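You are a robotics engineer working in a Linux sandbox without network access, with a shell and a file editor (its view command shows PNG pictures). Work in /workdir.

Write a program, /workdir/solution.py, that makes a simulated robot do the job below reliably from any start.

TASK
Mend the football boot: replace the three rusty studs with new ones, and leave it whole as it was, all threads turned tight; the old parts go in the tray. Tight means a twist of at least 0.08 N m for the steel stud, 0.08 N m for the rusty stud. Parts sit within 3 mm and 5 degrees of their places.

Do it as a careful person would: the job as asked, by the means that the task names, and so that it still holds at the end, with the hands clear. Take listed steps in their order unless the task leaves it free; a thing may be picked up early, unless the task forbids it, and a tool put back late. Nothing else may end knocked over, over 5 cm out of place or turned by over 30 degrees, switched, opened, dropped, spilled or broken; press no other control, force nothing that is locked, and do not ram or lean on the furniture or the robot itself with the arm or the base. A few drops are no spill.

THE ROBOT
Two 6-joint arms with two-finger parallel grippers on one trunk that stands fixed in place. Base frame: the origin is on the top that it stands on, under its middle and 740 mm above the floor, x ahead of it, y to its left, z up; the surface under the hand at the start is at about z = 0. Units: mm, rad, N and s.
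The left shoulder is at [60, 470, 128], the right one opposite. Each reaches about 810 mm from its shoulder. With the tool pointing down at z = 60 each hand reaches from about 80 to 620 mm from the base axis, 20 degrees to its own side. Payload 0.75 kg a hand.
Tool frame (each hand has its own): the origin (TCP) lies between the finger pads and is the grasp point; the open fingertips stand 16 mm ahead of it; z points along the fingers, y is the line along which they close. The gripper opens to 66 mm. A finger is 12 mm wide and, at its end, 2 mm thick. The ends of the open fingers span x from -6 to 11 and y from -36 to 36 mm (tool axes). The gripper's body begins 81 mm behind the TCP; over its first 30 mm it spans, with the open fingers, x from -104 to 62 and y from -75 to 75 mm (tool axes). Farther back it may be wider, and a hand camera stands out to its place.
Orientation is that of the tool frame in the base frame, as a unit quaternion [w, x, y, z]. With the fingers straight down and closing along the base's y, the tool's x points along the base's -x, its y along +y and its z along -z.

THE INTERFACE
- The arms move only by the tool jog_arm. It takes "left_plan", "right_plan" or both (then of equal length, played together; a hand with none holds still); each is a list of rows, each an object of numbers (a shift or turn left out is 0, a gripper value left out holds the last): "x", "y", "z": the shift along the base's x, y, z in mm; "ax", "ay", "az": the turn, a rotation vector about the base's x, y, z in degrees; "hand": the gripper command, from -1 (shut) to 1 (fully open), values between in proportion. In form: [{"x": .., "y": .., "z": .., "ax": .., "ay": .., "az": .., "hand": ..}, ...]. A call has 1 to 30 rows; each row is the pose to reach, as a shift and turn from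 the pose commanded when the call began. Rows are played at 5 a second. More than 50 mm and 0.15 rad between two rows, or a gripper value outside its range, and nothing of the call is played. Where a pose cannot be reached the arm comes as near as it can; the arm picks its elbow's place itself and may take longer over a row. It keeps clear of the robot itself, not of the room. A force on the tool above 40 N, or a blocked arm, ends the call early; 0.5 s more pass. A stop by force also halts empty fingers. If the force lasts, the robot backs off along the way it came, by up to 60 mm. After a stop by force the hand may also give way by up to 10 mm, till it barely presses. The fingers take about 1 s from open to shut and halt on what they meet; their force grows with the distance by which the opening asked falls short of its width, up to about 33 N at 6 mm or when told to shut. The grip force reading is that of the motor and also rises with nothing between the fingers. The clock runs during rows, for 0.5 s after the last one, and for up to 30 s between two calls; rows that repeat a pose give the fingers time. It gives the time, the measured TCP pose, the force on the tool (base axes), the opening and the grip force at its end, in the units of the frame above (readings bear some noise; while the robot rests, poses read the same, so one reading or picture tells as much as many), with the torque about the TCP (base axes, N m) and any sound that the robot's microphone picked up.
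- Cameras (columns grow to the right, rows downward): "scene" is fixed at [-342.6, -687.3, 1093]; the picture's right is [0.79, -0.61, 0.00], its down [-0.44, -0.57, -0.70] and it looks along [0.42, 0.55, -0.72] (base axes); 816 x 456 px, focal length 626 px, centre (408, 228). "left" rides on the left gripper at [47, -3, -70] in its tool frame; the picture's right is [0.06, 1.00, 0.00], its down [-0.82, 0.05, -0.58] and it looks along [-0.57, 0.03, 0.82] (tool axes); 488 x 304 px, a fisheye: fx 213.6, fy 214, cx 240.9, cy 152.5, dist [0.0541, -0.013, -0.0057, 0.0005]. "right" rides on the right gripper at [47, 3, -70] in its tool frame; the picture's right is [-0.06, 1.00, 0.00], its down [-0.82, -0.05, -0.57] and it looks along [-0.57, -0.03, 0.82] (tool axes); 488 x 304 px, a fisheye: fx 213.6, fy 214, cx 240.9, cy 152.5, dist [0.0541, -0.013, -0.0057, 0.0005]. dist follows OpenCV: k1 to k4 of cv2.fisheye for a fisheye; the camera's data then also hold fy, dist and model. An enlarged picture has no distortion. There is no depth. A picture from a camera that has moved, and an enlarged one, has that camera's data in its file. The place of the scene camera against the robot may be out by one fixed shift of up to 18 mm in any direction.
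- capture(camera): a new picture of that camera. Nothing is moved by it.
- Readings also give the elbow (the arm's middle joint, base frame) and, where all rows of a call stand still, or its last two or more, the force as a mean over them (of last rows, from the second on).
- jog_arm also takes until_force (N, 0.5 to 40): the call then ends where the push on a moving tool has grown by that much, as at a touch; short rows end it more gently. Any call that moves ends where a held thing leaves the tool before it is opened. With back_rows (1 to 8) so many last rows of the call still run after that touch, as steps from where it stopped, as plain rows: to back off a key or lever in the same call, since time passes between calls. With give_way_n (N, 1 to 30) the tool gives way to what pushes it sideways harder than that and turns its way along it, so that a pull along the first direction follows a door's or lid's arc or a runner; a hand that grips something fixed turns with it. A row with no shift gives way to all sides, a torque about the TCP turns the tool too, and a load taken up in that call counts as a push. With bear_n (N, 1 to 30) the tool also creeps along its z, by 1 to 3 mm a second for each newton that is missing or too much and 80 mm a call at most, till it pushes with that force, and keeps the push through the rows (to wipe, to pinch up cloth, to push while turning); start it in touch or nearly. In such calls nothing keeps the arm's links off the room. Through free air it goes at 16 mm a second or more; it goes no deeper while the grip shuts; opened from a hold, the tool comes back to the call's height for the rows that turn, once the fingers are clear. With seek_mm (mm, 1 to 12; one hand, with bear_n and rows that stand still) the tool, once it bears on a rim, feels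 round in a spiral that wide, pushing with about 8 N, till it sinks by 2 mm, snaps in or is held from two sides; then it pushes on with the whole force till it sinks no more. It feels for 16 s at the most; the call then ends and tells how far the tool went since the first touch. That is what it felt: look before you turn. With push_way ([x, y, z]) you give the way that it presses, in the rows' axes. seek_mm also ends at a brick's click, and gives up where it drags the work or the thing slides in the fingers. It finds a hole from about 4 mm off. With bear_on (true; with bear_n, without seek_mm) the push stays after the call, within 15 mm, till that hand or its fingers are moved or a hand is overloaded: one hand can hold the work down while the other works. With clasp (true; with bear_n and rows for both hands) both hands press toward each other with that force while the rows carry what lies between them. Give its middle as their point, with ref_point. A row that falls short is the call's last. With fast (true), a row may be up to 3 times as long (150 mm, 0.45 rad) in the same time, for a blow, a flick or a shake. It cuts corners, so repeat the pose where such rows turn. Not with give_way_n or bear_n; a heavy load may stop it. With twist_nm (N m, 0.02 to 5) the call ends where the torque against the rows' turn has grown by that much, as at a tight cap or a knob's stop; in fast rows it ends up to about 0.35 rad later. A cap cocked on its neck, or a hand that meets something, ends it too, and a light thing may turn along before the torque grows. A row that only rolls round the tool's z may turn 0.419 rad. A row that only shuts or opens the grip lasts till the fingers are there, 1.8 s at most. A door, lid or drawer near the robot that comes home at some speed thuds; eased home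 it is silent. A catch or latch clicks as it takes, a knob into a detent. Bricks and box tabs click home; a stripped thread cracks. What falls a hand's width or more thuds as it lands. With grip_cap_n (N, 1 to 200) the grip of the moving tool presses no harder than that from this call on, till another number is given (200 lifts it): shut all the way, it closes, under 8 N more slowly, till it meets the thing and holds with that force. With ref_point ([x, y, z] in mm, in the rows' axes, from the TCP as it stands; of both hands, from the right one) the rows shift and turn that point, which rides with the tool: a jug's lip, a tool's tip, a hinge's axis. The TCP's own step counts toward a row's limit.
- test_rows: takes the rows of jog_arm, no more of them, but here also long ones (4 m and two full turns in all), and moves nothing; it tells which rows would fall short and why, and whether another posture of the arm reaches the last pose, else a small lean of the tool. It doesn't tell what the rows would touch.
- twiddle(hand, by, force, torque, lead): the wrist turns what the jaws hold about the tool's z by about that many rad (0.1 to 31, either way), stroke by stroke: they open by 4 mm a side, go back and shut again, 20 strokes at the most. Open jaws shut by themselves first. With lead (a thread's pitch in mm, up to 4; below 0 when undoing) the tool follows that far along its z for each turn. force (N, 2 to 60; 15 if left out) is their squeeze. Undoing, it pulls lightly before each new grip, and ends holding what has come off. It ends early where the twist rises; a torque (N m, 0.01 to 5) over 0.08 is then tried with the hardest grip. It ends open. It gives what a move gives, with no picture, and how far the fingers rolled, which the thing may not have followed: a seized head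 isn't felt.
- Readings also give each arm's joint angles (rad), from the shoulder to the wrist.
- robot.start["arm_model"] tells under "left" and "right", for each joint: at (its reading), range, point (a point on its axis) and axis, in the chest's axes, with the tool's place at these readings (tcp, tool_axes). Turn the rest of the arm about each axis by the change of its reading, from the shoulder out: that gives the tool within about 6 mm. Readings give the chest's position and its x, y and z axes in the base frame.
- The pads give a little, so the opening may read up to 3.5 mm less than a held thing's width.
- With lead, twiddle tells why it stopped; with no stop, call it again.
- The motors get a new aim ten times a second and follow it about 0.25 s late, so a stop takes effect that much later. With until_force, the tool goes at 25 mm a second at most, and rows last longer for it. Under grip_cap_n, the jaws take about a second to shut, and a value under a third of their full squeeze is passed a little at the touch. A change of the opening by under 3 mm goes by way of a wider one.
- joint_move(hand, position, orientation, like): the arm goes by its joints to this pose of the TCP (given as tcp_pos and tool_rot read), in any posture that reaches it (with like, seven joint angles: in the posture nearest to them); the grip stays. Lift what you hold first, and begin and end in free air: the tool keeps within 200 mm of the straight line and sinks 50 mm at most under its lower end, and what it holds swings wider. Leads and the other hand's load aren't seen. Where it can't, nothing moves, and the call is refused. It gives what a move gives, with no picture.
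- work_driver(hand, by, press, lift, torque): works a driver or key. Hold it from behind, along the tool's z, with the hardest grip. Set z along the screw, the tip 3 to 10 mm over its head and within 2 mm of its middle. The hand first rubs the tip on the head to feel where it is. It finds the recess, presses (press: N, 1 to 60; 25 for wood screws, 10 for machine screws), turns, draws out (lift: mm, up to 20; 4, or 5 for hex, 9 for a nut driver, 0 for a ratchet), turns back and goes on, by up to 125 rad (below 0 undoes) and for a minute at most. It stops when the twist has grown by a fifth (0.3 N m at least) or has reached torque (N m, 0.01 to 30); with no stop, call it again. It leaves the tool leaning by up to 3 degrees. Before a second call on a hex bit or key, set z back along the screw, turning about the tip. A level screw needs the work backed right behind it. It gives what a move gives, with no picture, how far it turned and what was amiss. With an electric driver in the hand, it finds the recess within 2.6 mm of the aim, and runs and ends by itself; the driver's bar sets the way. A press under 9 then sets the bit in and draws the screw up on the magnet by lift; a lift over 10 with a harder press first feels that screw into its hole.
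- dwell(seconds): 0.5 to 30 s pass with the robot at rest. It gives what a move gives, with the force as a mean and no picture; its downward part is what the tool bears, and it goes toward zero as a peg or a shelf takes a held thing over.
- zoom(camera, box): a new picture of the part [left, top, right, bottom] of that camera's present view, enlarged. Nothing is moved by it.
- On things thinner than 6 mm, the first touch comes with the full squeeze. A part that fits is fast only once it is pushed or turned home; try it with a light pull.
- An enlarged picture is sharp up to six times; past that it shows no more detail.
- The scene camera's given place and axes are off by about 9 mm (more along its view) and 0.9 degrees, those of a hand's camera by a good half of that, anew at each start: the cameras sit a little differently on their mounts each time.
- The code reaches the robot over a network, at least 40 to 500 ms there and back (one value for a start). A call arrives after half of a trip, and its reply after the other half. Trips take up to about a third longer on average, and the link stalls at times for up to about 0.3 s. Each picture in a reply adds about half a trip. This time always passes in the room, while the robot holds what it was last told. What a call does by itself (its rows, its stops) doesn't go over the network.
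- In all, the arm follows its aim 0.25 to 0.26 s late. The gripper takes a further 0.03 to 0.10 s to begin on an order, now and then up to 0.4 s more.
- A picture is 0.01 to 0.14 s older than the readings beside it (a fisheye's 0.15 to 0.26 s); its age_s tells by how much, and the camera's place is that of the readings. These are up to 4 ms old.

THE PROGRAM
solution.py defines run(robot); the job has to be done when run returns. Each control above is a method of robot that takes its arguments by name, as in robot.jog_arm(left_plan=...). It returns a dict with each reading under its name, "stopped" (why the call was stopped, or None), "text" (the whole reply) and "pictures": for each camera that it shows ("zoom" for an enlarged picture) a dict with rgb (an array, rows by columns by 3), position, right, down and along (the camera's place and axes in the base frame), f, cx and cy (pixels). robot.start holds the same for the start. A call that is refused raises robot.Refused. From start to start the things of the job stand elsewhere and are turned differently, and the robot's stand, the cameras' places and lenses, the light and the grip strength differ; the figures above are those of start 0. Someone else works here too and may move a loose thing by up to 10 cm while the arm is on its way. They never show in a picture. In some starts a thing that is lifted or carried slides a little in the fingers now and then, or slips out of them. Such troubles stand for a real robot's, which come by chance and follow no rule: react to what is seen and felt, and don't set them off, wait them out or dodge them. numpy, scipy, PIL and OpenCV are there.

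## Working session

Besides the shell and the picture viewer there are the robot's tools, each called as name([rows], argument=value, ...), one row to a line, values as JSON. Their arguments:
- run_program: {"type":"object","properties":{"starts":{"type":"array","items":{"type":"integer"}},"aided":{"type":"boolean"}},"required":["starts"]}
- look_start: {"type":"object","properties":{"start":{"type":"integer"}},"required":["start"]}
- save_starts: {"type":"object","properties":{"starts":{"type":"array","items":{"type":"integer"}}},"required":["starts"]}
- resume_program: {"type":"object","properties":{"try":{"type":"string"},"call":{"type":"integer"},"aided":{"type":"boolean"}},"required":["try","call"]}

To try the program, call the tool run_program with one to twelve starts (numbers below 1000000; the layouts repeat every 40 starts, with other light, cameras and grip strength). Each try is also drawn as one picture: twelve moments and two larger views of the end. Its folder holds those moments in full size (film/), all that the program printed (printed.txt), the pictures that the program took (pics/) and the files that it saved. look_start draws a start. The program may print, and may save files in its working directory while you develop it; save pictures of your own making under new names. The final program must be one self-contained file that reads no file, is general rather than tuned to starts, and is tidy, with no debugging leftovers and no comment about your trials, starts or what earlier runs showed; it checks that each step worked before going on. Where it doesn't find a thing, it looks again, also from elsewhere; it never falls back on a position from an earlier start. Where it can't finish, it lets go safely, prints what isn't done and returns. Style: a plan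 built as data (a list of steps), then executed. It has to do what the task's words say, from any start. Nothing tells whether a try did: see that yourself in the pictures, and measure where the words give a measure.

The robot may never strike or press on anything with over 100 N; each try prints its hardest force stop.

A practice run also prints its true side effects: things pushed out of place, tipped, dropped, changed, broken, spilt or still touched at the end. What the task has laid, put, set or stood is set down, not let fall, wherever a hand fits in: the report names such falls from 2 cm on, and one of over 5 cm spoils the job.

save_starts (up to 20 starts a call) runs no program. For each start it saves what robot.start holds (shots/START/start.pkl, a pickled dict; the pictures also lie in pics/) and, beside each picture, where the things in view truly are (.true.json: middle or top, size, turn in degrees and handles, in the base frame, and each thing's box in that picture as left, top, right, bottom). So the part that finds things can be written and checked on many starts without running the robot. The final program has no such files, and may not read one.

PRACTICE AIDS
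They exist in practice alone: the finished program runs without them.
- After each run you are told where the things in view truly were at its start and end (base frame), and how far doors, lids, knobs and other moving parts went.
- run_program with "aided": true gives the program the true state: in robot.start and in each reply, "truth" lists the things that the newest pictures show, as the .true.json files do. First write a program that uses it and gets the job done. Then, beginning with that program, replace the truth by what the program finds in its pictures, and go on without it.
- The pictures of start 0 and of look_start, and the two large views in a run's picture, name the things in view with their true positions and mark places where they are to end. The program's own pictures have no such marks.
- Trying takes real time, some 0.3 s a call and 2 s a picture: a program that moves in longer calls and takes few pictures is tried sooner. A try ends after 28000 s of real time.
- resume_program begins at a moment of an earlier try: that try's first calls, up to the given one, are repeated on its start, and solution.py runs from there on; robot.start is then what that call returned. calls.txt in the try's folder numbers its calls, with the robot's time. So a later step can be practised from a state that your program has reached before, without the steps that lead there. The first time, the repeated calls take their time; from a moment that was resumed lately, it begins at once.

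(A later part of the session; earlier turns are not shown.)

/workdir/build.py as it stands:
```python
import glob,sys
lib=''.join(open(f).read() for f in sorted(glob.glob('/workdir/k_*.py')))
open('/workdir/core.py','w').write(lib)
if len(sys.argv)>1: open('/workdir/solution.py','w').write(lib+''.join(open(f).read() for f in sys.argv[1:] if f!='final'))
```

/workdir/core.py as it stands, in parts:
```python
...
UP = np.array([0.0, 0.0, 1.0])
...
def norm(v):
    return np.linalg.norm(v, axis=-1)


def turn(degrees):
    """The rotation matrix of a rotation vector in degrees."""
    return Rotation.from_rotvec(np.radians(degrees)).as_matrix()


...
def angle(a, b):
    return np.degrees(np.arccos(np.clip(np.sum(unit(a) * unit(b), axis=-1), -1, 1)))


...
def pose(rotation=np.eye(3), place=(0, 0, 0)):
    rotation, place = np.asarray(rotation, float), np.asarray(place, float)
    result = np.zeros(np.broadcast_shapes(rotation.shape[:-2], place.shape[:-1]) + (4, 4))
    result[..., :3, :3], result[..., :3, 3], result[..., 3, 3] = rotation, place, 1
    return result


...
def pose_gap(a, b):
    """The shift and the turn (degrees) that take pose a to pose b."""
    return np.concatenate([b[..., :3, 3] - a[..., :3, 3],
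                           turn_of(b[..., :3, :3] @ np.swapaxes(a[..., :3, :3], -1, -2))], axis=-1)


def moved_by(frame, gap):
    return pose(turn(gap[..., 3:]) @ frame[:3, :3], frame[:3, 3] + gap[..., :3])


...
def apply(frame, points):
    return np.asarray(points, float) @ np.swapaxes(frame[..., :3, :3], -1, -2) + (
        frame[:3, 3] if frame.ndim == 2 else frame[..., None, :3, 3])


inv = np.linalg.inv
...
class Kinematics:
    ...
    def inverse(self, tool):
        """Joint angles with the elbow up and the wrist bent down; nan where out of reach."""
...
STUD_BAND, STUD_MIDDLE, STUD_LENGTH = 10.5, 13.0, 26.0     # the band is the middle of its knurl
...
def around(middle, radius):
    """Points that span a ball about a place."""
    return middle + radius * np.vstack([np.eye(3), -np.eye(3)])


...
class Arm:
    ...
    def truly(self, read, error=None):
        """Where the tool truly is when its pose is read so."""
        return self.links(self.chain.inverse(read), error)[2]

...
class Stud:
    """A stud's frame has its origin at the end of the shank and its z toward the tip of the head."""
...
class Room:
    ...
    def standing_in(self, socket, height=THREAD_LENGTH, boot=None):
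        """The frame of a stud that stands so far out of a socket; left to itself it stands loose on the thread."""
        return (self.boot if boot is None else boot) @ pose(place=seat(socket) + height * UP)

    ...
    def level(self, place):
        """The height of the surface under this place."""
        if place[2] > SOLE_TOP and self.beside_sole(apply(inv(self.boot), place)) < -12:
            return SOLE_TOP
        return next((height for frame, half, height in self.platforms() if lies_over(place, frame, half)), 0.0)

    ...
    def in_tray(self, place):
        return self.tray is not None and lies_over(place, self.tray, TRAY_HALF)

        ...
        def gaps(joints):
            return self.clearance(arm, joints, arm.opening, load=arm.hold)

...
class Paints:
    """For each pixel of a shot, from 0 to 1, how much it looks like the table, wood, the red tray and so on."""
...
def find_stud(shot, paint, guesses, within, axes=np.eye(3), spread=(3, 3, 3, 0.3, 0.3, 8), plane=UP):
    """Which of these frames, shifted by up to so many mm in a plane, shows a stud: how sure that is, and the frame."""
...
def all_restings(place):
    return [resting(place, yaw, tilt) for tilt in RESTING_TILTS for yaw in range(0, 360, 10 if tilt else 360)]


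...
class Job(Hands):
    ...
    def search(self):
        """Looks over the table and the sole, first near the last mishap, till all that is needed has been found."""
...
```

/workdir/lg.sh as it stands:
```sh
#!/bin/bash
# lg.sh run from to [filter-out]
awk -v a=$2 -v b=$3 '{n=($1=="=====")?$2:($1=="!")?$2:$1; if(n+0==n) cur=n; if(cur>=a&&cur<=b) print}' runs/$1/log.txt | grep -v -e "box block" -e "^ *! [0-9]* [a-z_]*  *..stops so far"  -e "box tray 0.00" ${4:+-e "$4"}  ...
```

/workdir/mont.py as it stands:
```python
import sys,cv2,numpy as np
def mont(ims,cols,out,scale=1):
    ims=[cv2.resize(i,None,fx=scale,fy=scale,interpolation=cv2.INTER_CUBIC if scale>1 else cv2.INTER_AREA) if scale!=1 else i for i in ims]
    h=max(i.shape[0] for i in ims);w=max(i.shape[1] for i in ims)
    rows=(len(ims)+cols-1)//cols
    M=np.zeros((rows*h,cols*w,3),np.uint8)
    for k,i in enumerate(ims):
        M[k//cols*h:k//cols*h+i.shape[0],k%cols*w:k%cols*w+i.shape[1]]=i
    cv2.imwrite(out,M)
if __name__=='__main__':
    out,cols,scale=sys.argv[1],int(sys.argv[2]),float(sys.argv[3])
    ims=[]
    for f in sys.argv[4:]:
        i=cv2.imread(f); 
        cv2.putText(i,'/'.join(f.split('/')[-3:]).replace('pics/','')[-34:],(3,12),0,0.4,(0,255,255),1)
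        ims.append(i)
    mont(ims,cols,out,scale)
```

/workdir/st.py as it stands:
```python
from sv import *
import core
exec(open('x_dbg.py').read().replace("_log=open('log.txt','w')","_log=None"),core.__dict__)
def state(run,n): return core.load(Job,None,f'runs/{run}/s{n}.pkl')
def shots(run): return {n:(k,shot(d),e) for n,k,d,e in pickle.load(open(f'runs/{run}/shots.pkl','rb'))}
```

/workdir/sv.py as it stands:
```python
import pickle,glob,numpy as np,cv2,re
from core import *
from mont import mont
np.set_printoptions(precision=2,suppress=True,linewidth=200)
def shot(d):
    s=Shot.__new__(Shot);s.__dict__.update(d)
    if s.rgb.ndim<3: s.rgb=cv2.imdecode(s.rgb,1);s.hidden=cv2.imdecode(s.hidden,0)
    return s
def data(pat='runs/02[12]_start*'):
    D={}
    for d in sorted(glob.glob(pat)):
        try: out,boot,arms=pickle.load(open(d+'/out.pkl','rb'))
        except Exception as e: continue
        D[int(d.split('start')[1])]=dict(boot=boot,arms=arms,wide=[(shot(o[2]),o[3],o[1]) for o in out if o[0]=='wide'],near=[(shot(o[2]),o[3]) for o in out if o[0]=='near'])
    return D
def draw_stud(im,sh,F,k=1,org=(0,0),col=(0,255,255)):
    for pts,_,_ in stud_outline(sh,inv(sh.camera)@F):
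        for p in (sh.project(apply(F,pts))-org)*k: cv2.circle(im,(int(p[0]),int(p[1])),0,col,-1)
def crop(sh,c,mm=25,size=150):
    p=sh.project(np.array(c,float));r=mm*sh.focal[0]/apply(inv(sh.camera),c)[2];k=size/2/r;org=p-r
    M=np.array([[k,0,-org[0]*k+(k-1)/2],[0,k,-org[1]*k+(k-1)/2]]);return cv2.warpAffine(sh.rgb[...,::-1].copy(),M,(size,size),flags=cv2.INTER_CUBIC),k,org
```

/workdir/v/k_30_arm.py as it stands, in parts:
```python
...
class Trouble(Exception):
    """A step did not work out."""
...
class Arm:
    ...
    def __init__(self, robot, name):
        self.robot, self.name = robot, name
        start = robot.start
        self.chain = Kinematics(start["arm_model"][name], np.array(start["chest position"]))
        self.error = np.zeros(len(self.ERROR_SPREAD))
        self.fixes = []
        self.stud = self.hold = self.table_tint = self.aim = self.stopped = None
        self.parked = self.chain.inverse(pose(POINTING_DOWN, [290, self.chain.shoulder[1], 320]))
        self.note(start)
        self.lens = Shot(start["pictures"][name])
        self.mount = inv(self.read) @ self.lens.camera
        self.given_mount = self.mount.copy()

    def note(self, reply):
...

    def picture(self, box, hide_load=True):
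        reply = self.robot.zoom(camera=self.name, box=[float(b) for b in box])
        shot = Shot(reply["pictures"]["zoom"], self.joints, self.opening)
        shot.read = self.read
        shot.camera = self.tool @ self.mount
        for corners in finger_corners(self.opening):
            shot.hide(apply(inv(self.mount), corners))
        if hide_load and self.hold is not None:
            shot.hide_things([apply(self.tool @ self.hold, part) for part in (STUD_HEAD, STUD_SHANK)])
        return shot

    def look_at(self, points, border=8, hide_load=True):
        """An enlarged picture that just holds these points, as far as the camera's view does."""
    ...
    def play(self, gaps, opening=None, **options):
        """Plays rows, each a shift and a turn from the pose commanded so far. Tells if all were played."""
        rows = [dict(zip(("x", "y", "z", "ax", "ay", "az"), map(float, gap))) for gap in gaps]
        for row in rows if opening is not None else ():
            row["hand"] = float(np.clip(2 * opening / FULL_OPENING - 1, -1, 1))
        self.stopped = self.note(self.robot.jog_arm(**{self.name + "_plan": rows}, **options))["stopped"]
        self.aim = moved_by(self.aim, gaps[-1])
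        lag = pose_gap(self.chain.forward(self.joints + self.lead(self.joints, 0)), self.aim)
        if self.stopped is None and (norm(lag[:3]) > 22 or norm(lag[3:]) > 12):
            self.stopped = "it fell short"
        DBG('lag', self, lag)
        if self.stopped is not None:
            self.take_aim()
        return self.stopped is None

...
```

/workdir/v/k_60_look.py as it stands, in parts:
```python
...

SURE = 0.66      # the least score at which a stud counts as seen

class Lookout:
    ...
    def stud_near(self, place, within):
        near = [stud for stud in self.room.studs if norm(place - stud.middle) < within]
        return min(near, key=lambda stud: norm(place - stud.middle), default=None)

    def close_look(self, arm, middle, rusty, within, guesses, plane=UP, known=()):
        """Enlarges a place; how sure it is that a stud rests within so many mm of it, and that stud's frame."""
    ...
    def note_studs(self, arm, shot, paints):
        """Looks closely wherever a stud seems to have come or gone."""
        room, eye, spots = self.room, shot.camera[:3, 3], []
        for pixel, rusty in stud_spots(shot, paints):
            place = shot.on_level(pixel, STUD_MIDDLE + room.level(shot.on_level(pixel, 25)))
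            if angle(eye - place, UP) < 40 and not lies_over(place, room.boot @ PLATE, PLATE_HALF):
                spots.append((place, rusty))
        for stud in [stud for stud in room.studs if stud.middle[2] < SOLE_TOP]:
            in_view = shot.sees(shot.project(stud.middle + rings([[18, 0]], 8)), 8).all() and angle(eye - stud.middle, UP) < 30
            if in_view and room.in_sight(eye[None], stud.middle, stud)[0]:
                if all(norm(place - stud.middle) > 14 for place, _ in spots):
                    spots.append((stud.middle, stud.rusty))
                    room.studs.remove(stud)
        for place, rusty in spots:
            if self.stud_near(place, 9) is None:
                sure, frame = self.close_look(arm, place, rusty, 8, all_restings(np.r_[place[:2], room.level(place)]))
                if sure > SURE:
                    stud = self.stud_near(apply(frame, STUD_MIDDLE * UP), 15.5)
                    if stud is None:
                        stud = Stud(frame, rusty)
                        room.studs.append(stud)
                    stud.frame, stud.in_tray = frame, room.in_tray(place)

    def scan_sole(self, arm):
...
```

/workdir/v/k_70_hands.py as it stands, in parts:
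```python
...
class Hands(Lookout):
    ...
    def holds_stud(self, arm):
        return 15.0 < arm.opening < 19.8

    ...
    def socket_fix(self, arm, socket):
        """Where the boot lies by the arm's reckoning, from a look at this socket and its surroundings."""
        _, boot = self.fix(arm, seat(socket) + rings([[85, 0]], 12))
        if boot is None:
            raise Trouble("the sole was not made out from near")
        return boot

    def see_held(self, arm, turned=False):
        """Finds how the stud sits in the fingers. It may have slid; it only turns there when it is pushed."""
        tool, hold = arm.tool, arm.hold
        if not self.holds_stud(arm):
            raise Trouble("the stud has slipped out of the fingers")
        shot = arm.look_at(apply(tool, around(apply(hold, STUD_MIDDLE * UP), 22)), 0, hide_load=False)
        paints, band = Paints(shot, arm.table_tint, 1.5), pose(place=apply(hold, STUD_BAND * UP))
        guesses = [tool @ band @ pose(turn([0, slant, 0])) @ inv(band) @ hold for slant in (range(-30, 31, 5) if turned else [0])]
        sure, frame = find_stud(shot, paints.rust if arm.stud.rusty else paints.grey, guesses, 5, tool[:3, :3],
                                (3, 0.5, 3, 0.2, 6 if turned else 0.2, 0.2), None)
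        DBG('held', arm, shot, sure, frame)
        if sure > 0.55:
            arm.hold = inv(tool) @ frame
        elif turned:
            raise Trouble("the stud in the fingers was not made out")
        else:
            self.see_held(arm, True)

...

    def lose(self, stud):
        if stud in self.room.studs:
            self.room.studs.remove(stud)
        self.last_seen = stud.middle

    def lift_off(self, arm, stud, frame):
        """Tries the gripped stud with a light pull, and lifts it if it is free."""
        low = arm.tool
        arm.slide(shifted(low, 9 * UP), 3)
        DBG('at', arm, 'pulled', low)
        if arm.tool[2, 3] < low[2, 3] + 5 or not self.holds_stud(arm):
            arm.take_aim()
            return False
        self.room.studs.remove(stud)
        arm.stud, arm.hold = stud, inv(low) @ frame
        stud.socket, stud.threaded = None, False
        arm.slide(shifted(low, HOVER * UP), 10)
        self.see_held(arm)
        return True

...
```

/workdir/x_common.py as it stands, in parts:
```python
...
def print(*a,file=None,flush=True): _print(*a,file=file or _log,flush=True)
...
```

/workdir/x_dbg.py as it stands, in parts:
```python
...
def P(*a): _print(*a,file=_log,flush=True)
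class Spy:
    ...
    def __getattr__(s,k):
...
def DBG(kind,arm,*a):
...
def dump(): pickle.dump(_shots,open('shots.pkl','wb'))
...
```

```bash
cd /workdir && grep " l fix" runs/037_start20/log.txt | sed 's/  */ /g' | cut -c1-120 | head -40; cd runs/037_start20/d && python3 ../../../mont.py /workdir/pics/m.png 3 0.9 051_fix.jpg 052_fix.jpg 069_fix.jpg 076_fix.jpg 077_fix.jpg 084_fix.jpg
```

```text
24 t46 l fix #5 0.93 [ 5.1 -2.7 -1.2 0.5 -0.3 2.8] [1.55, 1.01, 0.52, 0.22, 0.34, 0.07]
27 t54 l fix #6 0.91 [-5. -6.3 0.6 1. 0.3 -3. ] [1.54, 1.06, 1.03, 0.22, 0.38, 0.12]
29 t59 l fix #7 0.94 [-5.8 -2.8 1.3 0.5 -0.1 2.3] [1.36, 0.86, 0.91, 0.2, 0.33, 0.1]
31 t62 l fix #8 0.90 [ 0.6 -2.4 -0. 0.5 -0.5 -1.9] [1.23, 0.49, 0.79, 0.15, 0.3, 0.06]
116 t229 l fix #36 0.90 [ 3.6 1. 1.6 -1.5 -1. 1.2] [0.79, 0.88, 0.47, 0.32, 0.34, 0.18]
250 t445 l fix #51 0.57 [ 8.4 6.8 0.7 1.7 -0.4 0.2] [0.72, 0.6, 0.28, 0.19, 0.29, 0.08]
256 t463 l fix #52 0.89 [-3. 0.2 -1.3 0.2 0.7 -0.3] [0.68, 0.47, 0.21, 0.16, 0.27, 0.12]
258 t465 l fix #53 0.89 [-0.6 -0.2 -0.8 0.1 0.1 -0.1] [0.54, 0.41, 0.19, 0.16, 0.23, 0.12]
358 t613 l fix #68 0.91 [ 0.1 0.1 -0.2 0. 0.1 -0.1] [0.66, 0.49, 0.22, 0.17, 0.25, 0.11]
360 t614 l fix #69 0.91 [-0.4 -0.1 4.4 -0.1 -0.1 0. ] [0.56, 0.43, 0.2, 0.17, 0.25, 0.12]
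405 t678 l fix #76 0.68 [10.5 6.2 0.3 0.5 0.1 1.8] [0.99, 0.59, 0.58, 0.25, 0.44, 0.16]
407 t680 l fix #77 0.83 [-6. -3.5 0.2 -0.3 0.2 -0.4] [0.78, 0.57, 0.83, 0.39, 0.44, 0.15]
453 t741 l fix #84 0.24 [ 6.5 6.5 -1.3 -0.1 -1.2 0.2] [1.47, 1.33, 0.96, 0.58, 0.66, 0.28]
459 t759 l fix #85 0.93 [ 1.7 0.2 -0.7 -0.2 0.4 0.7] [1.19, 0.96, 0.29, 0.37, 0.46, 0.25]
461 t761 l fix #86 0.89 [-0.8 0.4 1.9 0.2 0.2 0.1] [1.08, 0.97, 0.28, 0.4, 0.45, 0.28]
702 t1083 l fix #122 0.88 [-2.4 0.5 -0.9 -0.3 0. 0.1] [0.79, 0.34, 0.44, 0.18, 0.39, 0.11]
706 t1085 l fix #125 0.89 [-0.6 0. -0.5 -0.1 -0.2 0. ] [0.65, 0.31, 0.36, 0.19, 0.37, 0.11]
712 t1095 l fix #127 0.94 [-0.5 -1.3 0.8 -0. 0.1 -0.2] [1.04, 0.97, 0.44, 0.38, 0.42, 0.18]
715 t1096 l fix #129 0.92 [-0.2 -0.4 0.4 0.2 -0.1 0. ] [0.91, 0.82, 0.4, 0.35, 0.41, 0.19]
726 t1107 l fix #130 0.97 [-0.4 -0.5 -1. -0.7 0.5 -0.9] [1.26, 1.13, 0.52, 0.41, 0.51, 0.22]
797 t1206 l fix #131 0.94 [-0.4 -0.4 -0.5 0.2 -0. 0.1] [0.92, 0.81, 0.28, 0.32, 0.37, 0.17]
```

View /workdir/pics/m.png

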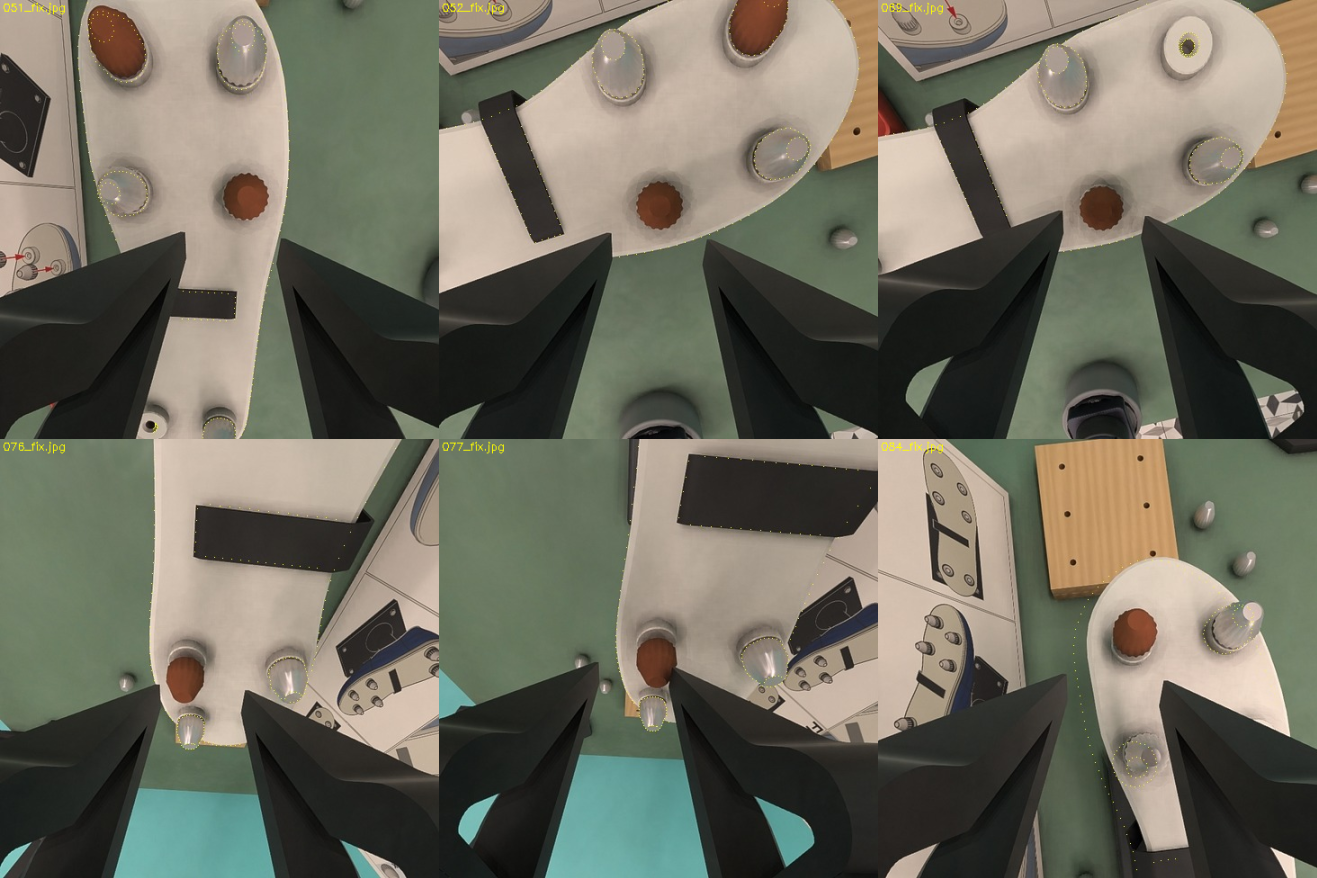

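```bash
cd /workdir && cat > t18.py <<'E'
from st import *
np.set_printoptions(precision=2)
S=shots('037_start20');b=state('037_start20',805);arm=b.arms[1]
print(arm.error)
for n in (5,6,7,8,36,51,52,53,68,69,76,77,84,85,86,122,130):
    k,sh,e=S[n];q=arm.chain.inverse(sh.read)
    print(n,sh.joints,'dq',np.abs(q-sh.joints).max().round(3),'gap',pose_gap(arm.truly(sh.read),b.room.boot@e['seen']).round(1))
E
python3 t18.py
```

```text
Traceback (most recent call last):
  File "/workdir/t18.py", line 3, in <module>
    S=shots('037_start20');b=state('037_start20',805);arm=b.arms[1]
                             ~~~~~^^^^^^^^^^^^^^^^^^^
  File "/workdir/st.py", line 4, in state
    def state(run,n): return core.load(Job,None,f'runs/{run}/s{n}.pkl')
                             ~~~~~~~~~^^^^^^^^^^^^^^^^^^^^^^^^^^^^^^^^^
  File "<string>", line 78, in load
FileNotFoundError: [Errno 2] No such file or directory: 'runs/037_start20/s805.pkl'
```

```bash
cd /workdir && sed -i 's/,805)/,798)/' t18.py && python3 t18.py
```

```text
[-0.34 -0.13  0.11 -0.66  0.49 -0.02  0.59  0.02  0.02 -0.15  0.4   0.   -3.01  0.24 -0.94]
5 [ 1.13  0.19  1.07  0.    1.35 -2.85] dq 0.002 gap [ 3.3  4.2 -0.   0.1  0.2  1.4]
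6 [1.19 0.27 0.89 0.03 1.69 0.67] dq 0.004 gap [-0.5 -1.6  0.1  0.3 -0.4 -1.2]
7 [ 0.9   0.41  0.68  0.26  1.73 -1.83] dq 0.004 gap [-2.8 -0.5 -0.   0.2  0.3  0.9]
8 [ 1.02  0.03  1.22  0.09  1.49 -0.79] dq 0.002 gap [ 1.7 -2.3  0.7  0.1 -0.1 -1.3]
36 [ 1.02  0.43  1.    0.02  1.7  -2.8 ] dq 0.004 gap [ 4.2  0.   2.4 -0.7 -1.2  0.1]
51 [1.17 0.53 0.89 0.14 1.4  2.74] dq 0.002 gap [12.5  6.3  2.1  1.1 -0.6  0.3]
52 [ 1.34  0.72  0.57 -0.27  1.67 -2.2 ] dq 0.004 gap [ 0.1  0.1  0.2 -0.1  0.1 -0. ]
53 [ 1.33  0.71  0.62 -0.27  1.6  -2.19] dq 0.004 gap [-0.5 -0.1 -0.7  0.1 -0.  -0.1]
68 [ 1.34  0.71  0.56 -0.28  1.66 -2.19] dq 0.003 gap [-0.2  0.2 -0.7  0.1  0.  -0.1]
69 [ 1.33  0.72  0.63 -0.28  1.6  -2.19] dq 0.002 gap [-0.5  0.   3.8 -0.  -0.1 -0.1]
76 [ 1.16  0.53  0.89  0.15  1.39 -0.41] dq 0.002 gap [10.8  4.8  1.4  0.5 -0.1  1.6]
77 [ 1.18  0.56  0.91  0.15  1.34 -0.39] dq 0.007 gap [ 0.5 -0.3  0.6  0.   0.4 -0.1]
84 [1.01 0.64 0.82 0.46 1.18 2.34] dq 0.002 gap [ 7.4  6.8 -1.7  0.  -1.2  0.3]
85 [ 1.34  0.7   0.72 -0.47  1.27 -2.28] dq 0.005 gap [ 1.3  0.3 -0.7 -0.3  0.3  0.6]
86 [ 1.33  0.75  0.68 -0.48  1.26 -2.29] dq 0.002 gap [-0.4  0.6  1.4  0.1  0.1  0.2]
122 [ 0.99  0.29  1.27  0.1   1.4  -0.41] dq 0.001 gap [-0.4 -0.1  0.1 -0.2  0.   0.1]
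130 [1.02 0.44 0.99 0.01 1.71 2.79] dq 0.003 gap [-0.  -0.5 -0.7 -0.6  0.4 -0.9]
```

```bash
cd /workdir && sed -n '248,252p;359,362p' runs/037_start20/calls.txt | cut -c1-150; ls runs/037_start20/pics | head -3; grep -ho '"age_s": [0-9.]*' runs/037_start20/pics/*.json | sort | uniq -c | sort -rn | head -5; grep -h "pulled" runs/03[367]*/log.txt | sed 's/.*pulled \[//; s/\].*w / /; s/ F.*//' | awk '{print int($3+0.5)}' | sort -n | uniq -c
```

```text
248 443.9 s jog_arm
249 444.6 s jog_arm
250 444.7 s zoom
251 446.1 s joint_move
252 452.6 s jog_arm
359 614.3 s jog_arm
360 614.3 s zoom
361 616.3 s jog_arm
362 617.1 s jog_arm
000_left.json
000_left.png
000_right.json
     13 "age_s": 0.252
     10 "age_s": 0.253
      7 "age_s": 0.249
      7 "age_s": 0.239
      6 "age_s": 0.262
      4 0
      1 3
      1 4
      2 5
      7 6
     13 7
     37 8
     43 9
     18 10
      8 11
      2 12
```

```bash
cd /workdir && W=170 ./lg.sh 037_start20 66 113; W=170 ./lg.sh 037_start20 678 694
```

```text
66 t101 r plan drag r [369. -41. 15.] T[-0.4 0.1 -0.9] [ 1.3 25.8 0. 0. 0. -4.2]
===== 66 t101 r step drag r [369. -41. 15.] T[-0.4 0.1 -0.9] [ 1.3 25.8 0. 0. 0. -4.2]
70 t137 r stud #28 0.98 [369.3 -39.1 12.4] tilt 0.1 [('s', [369, -46, 13], 38, 0)]
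72 t139 r stud #29 0.98 [367.8 -39.8 9.6] tilt 0.1 [('s', [369, -46, 13], 38, 0)]
77 t143 r at eased in [0.5 0.1 0.4] w 35.0 F [-1.1 -1.3 -1. ] Mz 0.01 [('s', [369, -46, 13], 38, 0)]
78 t145 r at pinched [0.2 0. 0.3] w 18.3 F [ 0.9 0.6 -0.4] Mz 0.01 [('s', [369, -46, 13], 38, 1)]
80 t148 r at dragged [ 0.7 -0.9 2.7] w 18.3 F [-5. -4.2 -0.5] Mz -0.02 [('s', [371, -21, 16], 34, 1)]
87 t157 r wide #30
87 t157 r box tray 0.59 [404.6 175.4 -2.4]
88 t157 r stud #31 0.94 [369.6 -16.8 13.9] tilt 0.0 [('s', [370, -22, 13], 34, 0)]
88 t157 r plan drag l [370. -17. 14.] T[-0.4 -0.3 -0.9] [ 2.7 79.8 0. 0. 0. -0.6]
===== 88 t157 r step drag l [370. -17. 14.] T[-0.4 -0.3 -0.9] [ 2.7 79.8 0. 0. 0. -0.6]
94 t198 l stud #32 0.98 [366.2 -23.6 9.6] tilt 0.1 [('s', [370, -22, 13], 34, 0)]
96 t199 l stud #33 0.98 [369.1 -21.5 12.7] tilt 0.1 [('s', [370, -22, 13], 34, 0)]
102 t205 l at eased in [ 0.2 0.5 -0. ] w 34.5 F [-2.4 1.7 -1.1] Mz -0.01 [('s', [370, -22, 13], 34, 0)]
103 t207 l at pinched [-0.2 -0.2 0.9] w 17.6 F [-1.9 1.9 -1.1] Mz 0.02 [('s', [371, -23, 13], 34, 0)]
105 t212 l at dragged [0.1 1.9 2.2] w 17.6 F [ 5.6 -5.4 -0.2] Mz -0.04 [('s', [373, 59, 14], 34, 0)]
112 t220 l wide #34
112 t220 l box tray 0.56 [410.3 175.3 1.8]
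113 t220 l stud #35 0.94 [375.9 64.2 14.3] tilt 0.1 [('s', [375, 58, 13], 34, 0)]
113 t220 r plan unscrew l 5; lay_in_tray l; unscrew r 2; put_in r 2; pick l [263. -72. 164.] -20; lay_in_tray l; unscrew r 1; put_in r 2; pick l [ 318. -126. 164.] -20; l
===== 113 t220 r step unscrew l 5
678 t1054 r stud #117 0.92 [263.3 -72.7 164.3] tilt 0.1 [('s', [263, -75, 164], -89, 0)]
678 t1054 r height [ 0.1 -0.1 -1. ]
===== 678 t1054 r step pick l [382. 61. 16.] 10
683 t1065 l stud #118 0.72 [374.2 58.1 13.5] tilt 38.0 [('s', [375, 58, 13], 34, 0)]
685 t1066 l stud #119 0.66 [373.9 61.3 12.3] tilt 37.9 [('s', [375, 58, 13], 34, 0)]
694 t1074 l at eased in [-1.1 0.5 -0.3] w 31.9 F [-0.9 0.6 -1.1] Mz 0.02 [('s', [375, 58, 13], 34, 0)]
```

```bash
cd /workdir && grep -E " stud #.*tilt 3[78]" runs/037_start20/log.txt | cut -c1-150; python3 - <<'E'
# scores of close looks, split by whether the tilt was right
import re,glob
import numpy as np
rows=[]
for f in glob.glob('/workdir/runs/03[3-7]_*/log.txt'):
    for l in open(f):
        m=re.search(r" (stud|held) #\d+ ([\d.]+) \[([^\]]*)\] tilt ([\d.]+).*?\[(\(.*)?\]$",l)
        if not m: continue
        p=np.array(m[3].split(),float);T=eval('['+(m[5] or '')+']')
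        if not T: rows.append((m[1],float(m[2]),'none'));continue
        t=min(T,key=lambda t:np.linalg.norm(np.array(t[1])-p))
        ok=abs(t[3]-float(m[4]))<12 and np.linalg.norm(np.array(t[1])-p)<14
        rows.append((m[1],float(m[2]),'ok' if ok else 'wrong'))
bins=[0,.5,.55,.6,.65,.7,.75,.8,.85,.9,1.01]
print(bins)
for k in('stud','held'):
    for c in('ok','wrong','none'): print(k,c,np.histogram([r[1] for r in rows if r[0]==k and r[2]==c],bins)[0])
E
```

```text
34 t65 l stud #10 0.46 [326.4  88.8  11.7] tilt 38.0 []
42 t78 r stud #14 0.34 [ 178.6 -234.4   11.8] tilt 38.0 [('s', [175.0, -244.0, 13.0], -39.0, 0)]
43 t78 r stud #15 0.42 [ 215.1 -289.4   11.9] tilt 38.0 [('s', [209.0, -300.0, 13.0], 77.0, 0)]
50 t87 r stud #20 0.18 [ 362.5 -147.1   11.8] tilt 38.0 []
173 t319 l stud #39 0.68 [382.2  61.1  15.6] tilt 38.0 [('s', [375.0, 58.0, 13.0], 34.0, 0)]
187 t340 l stud #43 0.60 [432.4  66.2  13. ] tilt 38.0 []
473 t772 l stud #89 0.63 [380.2  61.5  12.5] tilt 38.0 [('s', [375.0, 58.0, 13.0], 34.0, 0)]
474 t772 l stud #90 0.44 [415.9 204.9  15.4] tilt 38.0 [('r', [415.0, 197.0, 14.0], 0.0, 90)]
475 t772 l stud #91 0.54 [402.5 161.5  16.6] tilt 38.0 [('r', [402.0, 156.0, 14.0], 139.0, 114)]
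683 t1065 l stud #118 0.72 [374.2  58.1  13.5] tilt 38.0 [('s', [375.0, 58.0, 13.0], 34.0, 0)]
685 t1066 l stud #119 0.66 [373.9  61.3  12.3] tilt 37.9 [('s', [375.0, 58.0, 13.0], 34.0, 0)]
803 t1211 l stud #135 0.84 [420.6 166.2  15.1] tilt 37.9 [('r', [404.0, 155.0, 14.0], 102.0, 114), ('r', [423.0, 162.0, 15.0], 51.0, 38)]
[0, 0.5, 0.55, 0.6, 0.65, 0.7, 0.75, 0.8, 0.85, 0.9, 1.01]
stud ok [  0   1   1   1   2   0  15  73 129 308]
stud wrong [11  5  5  5  5  6  2  0  0  0]
stud none [76 18  6  1  1  0  0  0  0  0]
held ok [  0   0   0   0   3   6  70 166 118  17]
held wrong [0 1 2 0 0 0 1 0 0 0]
held none [0 0 0 0 0 0 0 0 0 0]
```

```bash
cd /workdir && python3 - <<'E'
def sub(p,a,b):
    s=open(p).read();assert s.count(a)==1,(p,a,s.count(a));open(p,'w').write(s.replace(a,b))
p='k_30_arm.py'
sub(p,"""        self.fixes = []
""","""        self.fixes, self.at_rest = [], True
""")
sub(p,'''    def picture(self, box, hide_load=True):
''','''    def picture(self, box, hide_load=True):
        """An enlarged picture. It is older than the readings, so the arm first rests a little."""
        if not self.at_rest:
            self.note(self.robot.dwell(seconds=0.5))
            self.at_rest = True
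''')
sub(p,"""        self.aim = moved_by(self.aim, gaps[-1])
""","""        self.aim, self.at_rest = moved_by(self.aim, gaps[-1]), False
""")
p='k_60_look.py'
sub(p,"SURE = 0.66      # the least score at which a stud counts as seen","SURE, CLEAR = 0.66, 0.77      # the scores from which a stud counts as seen, and its pose as beyond doubt")
sub(p,"""                if sure > SURE:
                    stud = self.stud_near(apply(frame, STUD_MIDDLE * UP), 15.5)
                    if stud is None:
                        stud = Stud(frame, rusty)
                        room.studs.append(stud)
                    stud.frame, stud.in_tray = frame, room.in_tray(place)
""","""                known = self.stud_near(apply(frame, STUD_MIDDLE * UP), 15.5) if sure > SURE else None
                if sure > (SURE if known is None else CLEAR):
                    room.studs = [stud for stud in room.studs if stud is not known] + [known or Stud(frame, rusty)]
                    room.studs[-1].frame, room.studs[-1].in_tray = frame, room.in_tray(place)
""")
p='k_70_hands.py'
s=open(p).read();a=s.index("    def see_held(");b=s.index("    def lose(")
s=s[:a]+'''    def see_held(self, arm, pushed=False):
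        """Finds how the stud sits in the fingers. It may have slid; it seldom turns there unless it is pushed."""
        if not self.holds_stud(arm):
            raise Trouble("the stud has slipped out of the fingers")
        shot = arm.look_at(apply(arm.tool, around(apply(arm.hold, STUD_MIDDLE * UP), 22)), 0, hide_load=False)
        tool, paints, band = arm.tool, Paints(shot, arm.table_tint, 1.5), pose(place=apply(arm.hold, STUD_BAND * UP))

        def find(slants, leeway):
            guesses = [tool @ band @ pose(turn([0, slant, 0])) @ inv(band) @ arm.hold for slant in slants]
            return find_stud(shot, paints.rust if arm.stud.rusty else paints.grey, guesses, 5, tool[:3, :3],
                             (3, 0.5, 3, 0.2, leeway, 0.2), None)

        sure, frame = find([0], 0.2)
        if pushed or sure < CLEAR:
            other = find(range(-45, 46, 5), 6)
            sure, frame = other if other[0] > sure + (0 if pushed else 0.06) else (sure, frame)
        DBG('held', arm, shot, sure, frame)
        if sure < 0.55:
            raise Trouble("the stud in the fingers was not made out")
        arm.hold = inv(tool) @ frame

    def see_loose(self, arm, stud):
        """The frame of a stud that the open fingers are about to take, by the arm's reckoning."""
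        if stud.socket is not None:
            return self.room.standing_in(stud.socket, boot=self.socket_fix(arm, stud.socket))
        place, middle, axis = stud.middle, pose(place=stud.middle), stud.frame[:3, 2]
        guesses = [middle @ pose(turn([0, 0, yaw])) @ inv(middle) @ stud.frame for yaw in range(-20, 21, 10)]
        sure, frame = self.close_look(arm, place, stud.rusty, 12, guesses, None)
        if sure < CLEAR:
            other = self.close_look(arm, place, stud.rusty, 12, all_restings(np.r_[place[:2], self.room.level(place)]), None)
            sure, frame = other if other[0] > sure + 0.06 else (sure, frame)
        if sure < SURE - 0.08:
            self.lose(stud)
            raise Trouble("a stud is not where it was")
        stud.frame = frame
        if angle(axis, frame[:3, 2]) > 35 or abs(angle(axis, UP) - angle(frame[:3, 2], UP)) > 15:
            self.attempt = None
            raise Trouble("a stud lies otherwise than it seemed")
        return frame

'''+s[b:]
open(p,'w').write(s)
sub(p,"arm.tool[2, 3] < low[2, 3] + 5 or","arm.tool[2, 3] < low[2, 3] + 2.5 or")
E
sed -n 1,200p x_5.py
```

```text
_run=run
def run(robot):
    try: _run(Spy(robot))
    except Exception: P(traceback.format_exc());_print('CRASH')
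    dump()
```

```bash
cd /workdir && grep -B4 -A3 "left the tool" runs/033_*/log.txt | cut -c10-220 | sed 's/  */ /g' | head -20; cat > x_10.py <<'E'
_run=run;_job=[None];_DBG=DBG
def DBG(kind,arm,*a):
    if kind=='step': _job[0]=a[0]
    _DBG(kind,arm,*a)
class Dropper(Spy):
    def __init__(s,robot):
        super().__init__(robot);s.rng=np.random.default_rng(int(robot.start['pictures']['scene']['rgb'].sum()));s.drops=0
    def jog_arm(s,**kw):
        f=Spy.__getattr__(s,'jog_arm');key=[k for k in kw if k.endswith('_plan')][0];rows=kw[key]
        arm=_job[0] and next(a for a in _job[0].arms if a.name==key[:-5])
        if arm and arm.stud is not None and 'hand' not in rows[0] and len(kw)==1 and s.drops<3 and s.rng.random()<0.012*min(len(rows),12):
            s.drops+=1;f(**{key:rows[:s.rng.integers(len(rows))+1]});f(**{key:[{'hand':-0.2}]});f(**{key:[{'hand':-0.2}]*3})
            r=dict(f(**{key:[{'hand':-1.0}]}));r['stopped']='the held thing left the tool'
            T=s._r.capture(camera='scene').get('truth',[])
            P('   !',s.n,'DROP',arm.stud.rusty,np.round(r[key[:-5]+'_tcp_pos']),[(t['name'][0],t['centre'],t['tilt']) for t in T if 'stud' in t['name'] and not(t['centre'][2]==164 and t['tilt']==0)])
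            return r
        return f(**kw)
def run(robot):
    try: _run(Dropper(robot))
    except Exception: P(traceback.format_exc());_print('CRASH')
    dump()
E
python3 build.py x_dbg.py x_10.py && python3 -c "import solution"
```

```text
start36/log.txt-278 t486 r at eased in [0.4 0.7 0.2] q7 2.40 w 31.4 F [ 0.5 2.2 -0.6] Mz 0.00 [('s', [233.0, -172.0, 13.0], -26.0, 0)]
start36/log.txt-280 t488 r at pulled [0.2 0.4 8.3] q7 2.40 w 17.7 F [ 0.9 0.4 -1.8] Mz 0.04 [('s', [233.0, -171.0, 21.0], -26.0, 0)]
start36/log.txt-282 t490 r held #59 0.87 [ 237.4 -170. 42.7] tilt 0.1 band [ 0.3 -0.2 11.4] slant -9.3 side 0.1 [('s', [233.0, -171.0, 42.0], -26.0, 0)]
start36/log.txt-===== 282 t490 r step put_in r 1
start36/log.txt: ! 283 jog_arm stopped in row 11 (right hand): the held thing left the tool; the commanded pose is now the measured one []
start36/log.txt:284 t494 r TROUBLE the right arm was stopped: stopped in row 11 (right hand): the held thing left the tool; the commanded pose is now the measured one
start36/log.txt-288 t499 r wide #60
start36/log.txt-288 t499 r box tray 0.00 False
start36/log.txt-288 t499 r box block 0.79 [ 214.5 -256.6 1.7]
```

run_program(starts=[9,16,21,25,34,38], aided=true)

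```text
start 9: the program ran to its end; ended at 1503 s after 1016 calls; force stops 0; side effects: rusty stud was dropped, not set down; picture: runs/038_start9/film.png
truly, at the start (base frame, mm): steel stud middle [219.0, 60.0, 164.0], turned -90.0 degrees; steel stud middle [115.0, -173.0, 13.0], turned -90.0 degrees; steel stud middle [357.0, -82.0, 13.0], turned -142.0 degrees; steel stud middle [268.0, -75.0, 164.0], turned -90.0 degrees; steel stud middle [218.0, -130.0, 164.0], turned -90.0 degrees; steel stud middle [201.0, -165.0, 13.0], turned -178.0 degrees; rusty stud middle [261.0, 60.0, 164.0], turned -90.0 degrees; rusty stud middle [213.0, -75.0, 164.0], turned -90.0 degrees; rusty stud middle [267.0, -130.0, 164.0], turned -90.0 degrees; scrap tray top [205.0, 170.0, 4.0], turned 37.0 degrees; tray middle [205.0, 170.0, 14.0], turned 37.0 degrees; leaflet middle [478.0, -400.0, 133.0], turned -82.0 degrees
truly, at the end (base frame, mm): steel stud middle [219.0, 60.0, 164.0], turned -90.0 degrees; steel stud middle [267.0, -130.0, 164.0], turned 135.0 degrees; steel stud middle [685.0, -220.0, 10.0], turned 7.0 degrees; steel stud middle [268.0, -75.0, 164.0], turned -90.0 degrees; steel stud middle [218.0, -130.0, 164.0], turned -90.0 degrees; steel stud middle [213.0, -75.0, 164.0], turned -87.0 degrees; rusty stud middle [231.0, 164.0, 17.0], turned 33.0 degrees; rusty stud middle [201.0, 174.0, 14.0], turned 161.0 degrees; rusty stud middle [215.0, 203.0, 14.0], turned -58.0 degrees; scrap tray top [205.0, 170.0, 4.0], turned 37.0 degrees; leaflet middle [478.0, -400.0, 133.0], turned -82.0 degrees; tray middle [205.0, 170.0, 14.0], turned 37.0 degrees
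Planning anew: the right arm was stopped: the held thing left the tool
Planning anew: the right arm was stopped: the held thing left the tool
Not done: 1 sockets are empty

start 16: the program ran to its end; ended at 1212 s after 732 calls; force stops 1, the hardest at 40 N; side effects: none; picture: runs/038_start16/film.png
truly, at the start (base frame, mm): steel stud middle [219.0, 160.0, 164.0], turned -90.0 degrees; steel stud middle [151.0, -305.0, 13.0], turned -116.0 degrees; steel stud middle [171.0, -265.0, 13.0], turned -37.0 degrees; steel stud middle [268.0, 25.0, 164.0], turned -90.0 degrees; steel stud middle [218.0, -30.0, 164.0], turned -90.0 degrees; steel stud middle [347.0, -108.0, 13.0], turned -70.0 degrees; rusty stud middle [261.0, 160.0, 164.0], turned -90.0 degrees; rusty stud middle [213.0, 25.0, 164.0], turned -90.0 degrees; rusty stud middle [267.0, -30.0, 164.0], turned -90.0 degrees; scrap tray top [230.0, 341.0, 4.0], turned -113.0 degrees; tray middle [230.0, 341.0, 14.0], turned -113.0 degrees; leaflet middle [508.0, -213.0, 133.0], turned -81.0 degrees
truly, at the end (base frame, mm): steel stud middle [219.0, 160.0, 164.0], turned -90.0 degrees; steel stud middle [267.0, -30.0, 164.0], turned 40.0 degrees; steel stud middle [213.0, 25.0, 164.0], turned -52.0 degrees; steel stud middle [268.0, 25.0, 164.0], turned -90.0 degrees; steel stud middle [218.0, -30.0, 164.0], turned -90.0 degrees; steel stud middle [261.0, 160.0, 164.0], turned -25.0 degrees; rusty stud middle [204.0, 299.0, 14.0], turned 155.0 degrees; rusty stud middle [212.0, 327.0, 14.0], turned 163.0 degrees; rusty stud middle [247.0, 361.0, 15.0], turned -175.0 degrees; scrap tray top [230.0, 340.0, 4.0], turned -113.0 degrees; tray middle [230.0, 340.0, 14.0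], turned -113.0 degrees; leaflet middle [508.0, -213.0, 133.0], turned -81.0 degrees
Planning anew: the right arm was stopped: the held thing left the tool
Planning anew: the left arm was stopped: the held thing left the tool
Planning anew: the right arm was stopped: the held thing left the tool
Done: the new studs are tight and the old ones lie in the tray.

start 21: the program ran to its end; ended at 6584 s after 4502 calls; force stops 0; side effects: stud on the floor; picture: runs/038_start21/film.png
truly, at the start (base frame, mm): steel stud middle [219.0, 60.0, 164.0], turned -90.0 degrees; steel stud middle [174.0, -298.0, 13.0], turned 95.0 degrees; steel stud middle [146.0, -93.0, 13.0], turned 46.0 degrees; steel stud middle [268.0, -75.0, 164.0], turned -90.0 degrees; steel stud middle [218.0, -130.0, 164.0], turned -90.0 degrees; steel stud middle [171.0, -32.0, 13.0], turned 25.0 degrees; rusty stud middle [261.0, 60.0, 164.0], turned -90.0 degrees; rusty stud middle [213.0, -75.0, 164.0], turned -90.0 degrees; rusty stud middle [267.0, -130.0, 164.0], turned -90.0 degrees; scrap tray top [119.0, 175.0, 4.0], turned -90.0 degrees; leaflet middle [480.0, -196.0, 133.0], turned -89.0 degrees; tray middle [119.0, 175.0, 14.0], turned -90.0 degrees
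truly, at the end (base frame, mm): steel stud middle [219.0, 60.0, 164.0], turned -90.0 degrees; steel stud middle [685.0, 1460.0, -730.0], turned 77.0 degrees; steel stud middle [267.0, -130.0, 164.0], turned 173.0 degrees; steel stud middle [268.0, -75.0, 164.0], turned -90.0 degrees; steel stud middle [218.0, -130.0, 164.0], turned -90.0 degrees; steel stud middle [213.0, -75.0, 164.0], turned -2.0 degrees; rusty stud middle [261.0, 60.0, 169.0], turned -25.0 degrees; rusty stud middle [120.0, 197.0, 14.0], turned 176.0 degrees; rusty stud middle [95.0, 126.0, 14.0], turned 66.0 degrees; scrap tray top [119.0, 178.0, 4.0], turned -90.0 degrees; leaflet middle [480.0, -196.0, 133.0], turned -89.0 degrees
Planning anew: the right arm was stopped: the held thing left the tool
Planning anew: the stud has slipped out of the fingers
Planning anew: the sole was not made out from near
Planning anew: the stud has slipped out of the fingers
Planning anew: the stud does not find the hole
Planning anew: the stud does not find the hole
Planning anew: the sole was not made out from near
Planning anew: the sole was not made out from near
Planning anew: the right arm was stopped: stopped in row 2 (right hand): the held thing left the tool; the commanded pose is now the measured one
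Planning anew: the fingers do not get to the stud
Planning anew: the sole was not made out from near
Planning anew: the sole was not made out from near
Planning anew: the sole was not made out from near
Planning anew: the stud does not find the hole
Planning anew: the right arm was stopped: stopped in row 3 (left hand): the held thing left the tool; the commanded pose is now the measured one
Planning anew: the stud has slipped out of the fingers
Planning anew: the sole was not made out from near
Planning anew: the right arm was stopped: stopped in row 1 (left hand): the held thing left the tool; the commanded pose is now the measured one
Planning anew: the stud has slipped out of the fingers
Planning anew: the stud does not find the hole
Planning anew: the sole was not made out from near
Planning anew: the stud has slipped out of the fingers
Planning anew: the sole was not made out from near
Planning anew: the sole was not made out from near
Planning anew: the sole was not made out from near
Planning anew: the right arm was stopped: stopped in row 17 (right hand): the held thing left the tool; the commanded pose is now the measured one
Planning anew: the right arm finds no free way
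Planning anew: the sole was not made out from near
Planning anew: the sole was not made out from near
Planning anew: the sole was not made out from near
Planning anew: the right arm was stopped: stopped in row 6 (right hand): the held thing left the tool; the commanded pose is now the measured one
Not done: 1 sockets are empty, 1 old studs are not seen in the tray

start 25: the program ran to its end; ended at 1141 s after 625 calls; force stops 1, the hardest at 40 N; side effects: none; picture: runs/038_start25/film.png
truly, at the start (base frame, mm): steel stud middle [169.0, 210.0, 164.0], turned -90.0 degrees; steel stud middle [127.0, -146.0, 13.0], turned 146.0 degrees; steel stud middle [64.0, -124.0, 13.0], turned 29.0 degrees; steel stud middle [218.0, 75.0, 164.0], turned -90.0 degrees; steel stud middle [168.0, 20.0, 164.0], turned -90.0 degrees; steel stud middle [252.0, 26.0, 13.0], turned -113.0 degrees; rusty stud middle [211.0, 210.0, 164.0], turned -90.0 degrees; rusty stud middle [163.0, 75.0, 164.0], turned -90.0 degrees; rusty stud middle [217.0, 20.0, 164.0], turned -90.0 degrees; scrap tray top [318.0, 372.0, 4.0], turned -67.0 degrees; tray middle [318.0, 372.0, 14.0], turned -67.0 degrees; leaflet middle [457.0, -153.0, 133.0], turned -103.0 degrees
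truly, at the end (base frame, mm): steel stud middle [169.0, 210.0, 164.0], turned -90.0 degrees; steel stud middle [163.0, 75.0, 164.0], turned -113.0 degrees; steel stud middle [217.0, 20.0, 164.0], turned -66.0 degrees; steel stud middle [218.0, 75.0, 164.0], turned -90.0 degrees; steel stud middle [168.0, 20.0, 164.0], turned -90.0 degrees; steel stud middle [211.0, 210.0, 164.0], turned -62.0 degrees; rusty stud middle [334.0, 342.0, 17.0], turned -162.0 degrees; rusty stud middle [308.0, 403.0, 17.0], turned 22.0 degrees; rusty stud middle [322.0, 371.0, 17.0], turned -56.0 degrees; scrap tray top [320.0, 372.0, 4.0], turned -67.0 degrees; tray middle [320.0, 372.0, 14.0], turned -67.0 degrees; leaflet middle [457.0, -153.0, 133.0], turned -103.0 degrees
Planning anew: the stud has slipped out of the fingers
Done: the new studs are tight and the old ones lie in the tray.

start 34: the program ran to its end; ended at 951 s after 645 calls; force stops 0; side effects: none; picture: runs/038_start34/film.png
truly, at the start (base frame, mm): steel stud middle [269.0, 160.0, 164.0], turned -90.0 degrees; steel stud middle [357.0, -12.0, 13.0], turned 102.0 degrees; steel stud middle [211.0, -303.0, 13.0], turned 59.0 degrees; steel stud middle [318.0, 25.0, 164.0], turned -90.0 degrees; steel stud middle [268.0, -30.0, 164.0], turned -90.0 degrees; steel stud middle [178.0, -164.0, 13.0], turned 128.0 degrees; rusty stud middle [311.0, 160.0, 164.0], turned -90.0 degrees; rusty stud middle [263.0, 25.0, 164.0], turned -90.0 degrees; rusty stud middle [317.0, -30.0, 164.0], turned -90.0 degrees; scrap tray top [166.0, 236.0, 4.0], turned -121.0 degrees; tray middle [166.0, 236.0, 14.0], turned -121.0 degrees; leaflet middle [513.0, -214.0, 133.0], turned -98.0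 degrees
truly, at the end (base frame, mm): steel stud middle [269.0, 160.0, 164.0], turned -90.0 degrees; steel stud middle [311.0, 160.0, 164.0], turned 72.0 degrees; steel stud middle [263.0, 25.0, 164.0], turned -163.0 degrees; steel stud middle [318.0, 25.0, 164.0], turned -90.0 degrees; steel stud middle [268.0, -30.0, 164.0], turned -90.0 degrees; steel stud middle [317.0, -30.0, 164.0], turned 81.0 degrees; rusty stud middle [150.0, 246.0, 17.0], turned -156.0 degrees; rusty stud middle [157.0, 221.0, 17.0], turned -42.0 degrees; rusty stud middle [184.0, 265.0, 14.0], turned -28.0 degrees; scrap tray top [166.0, 236.0, 4.0], turned -121.0 degrees; leaflet middle [513.0, -214.0, 133.0], turned -98.0 degrees; tray middle [166.0, 236.0, 14.0], turned -121.0 degrees
Planning anew: the fingers do not get to the stud
Planning anew: the stud has slipped out of the fingers
Done: the new studs are tight and the old ones lie in the tray.

start 38: the program ran to its end; ended at 1266 s after 707 calls; force stops 1, the hardest at 40 N; side effects: rusty stud was dropped, not set down; picture: runs/038_start38/film.png
truly, at the start (base frame, mm): steel stud middle [269.0, 110.0, 164.0], turned -90.0 degrees; steel stud middle [223.0, -38.0, 13.0], turned 55.0 degrees; steel stud middle [221.0, -153.0, 13.0], turned -16.0 degrees; steel stud middle [318.0, -25.0, 164.0], turned -90.0 degrees; steel stud middle [268.0, -80.0, 164.0], turned -90.0 degrees; steel stud middle [169.0, -301.0, 13.0], turned -90.0 degrees; rusty stud middle [311.0, 110.0, 164.0], turned -90.0 degrees; rusty stud middle [263.0, -25.0, 164.0], turned -90.0 degrees; rusty stud middle [317.0, -80.0, 164.0], turned -90.0 degrees; scrap tray top [398.0, 197.0, 4.0], turned -76.0 degrees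; tray middle [398.0, 197.0, 14.0], turned -76.0 degrees; leaflet middle [569.0, -300.0, 133.0], turned -99.0 degrees
truly, at the end (base frame, mm): steel stud middle [269.0, 110.0, 164.0], turned -90.0 degrees; steel stud middle [311.0, 110.0, 164.0], turned 100.0 degrees; steel stud middle [263.0, -25.0, 164.0], turned -39.0 degrees; steel stud middle [318.0, -25.0, 164.0], turned -90.0 degrees; steel stud middle [268.0, -80.0, 164.0], turned -90.0 degrees; steel stud middle [317.0, -80.0, 164.0], turned 110.0 degrees; rusty stud middle [389.0, 212.0, 17.0], turned -106.0 degrees; rusty stud middle [377.0, 153.0, 14.0], turned 70.0 degrees; rusty stud middle [430.0, 202.0, 14.0], turned 3.0 degrees; scrap tray top [394.0, 197.0, 4.0], turned -76.0 degrees; leaflet middle [569.0, -300.0, 133.0], turned -99.0 degrees; tray middle [394.0, 197.0, 14.0], turned -76.0 degrees
Planning anew: the left arm was stopped: the held thing left the tool
Done: the new studs are tight and the old ones lie in the tray.
```

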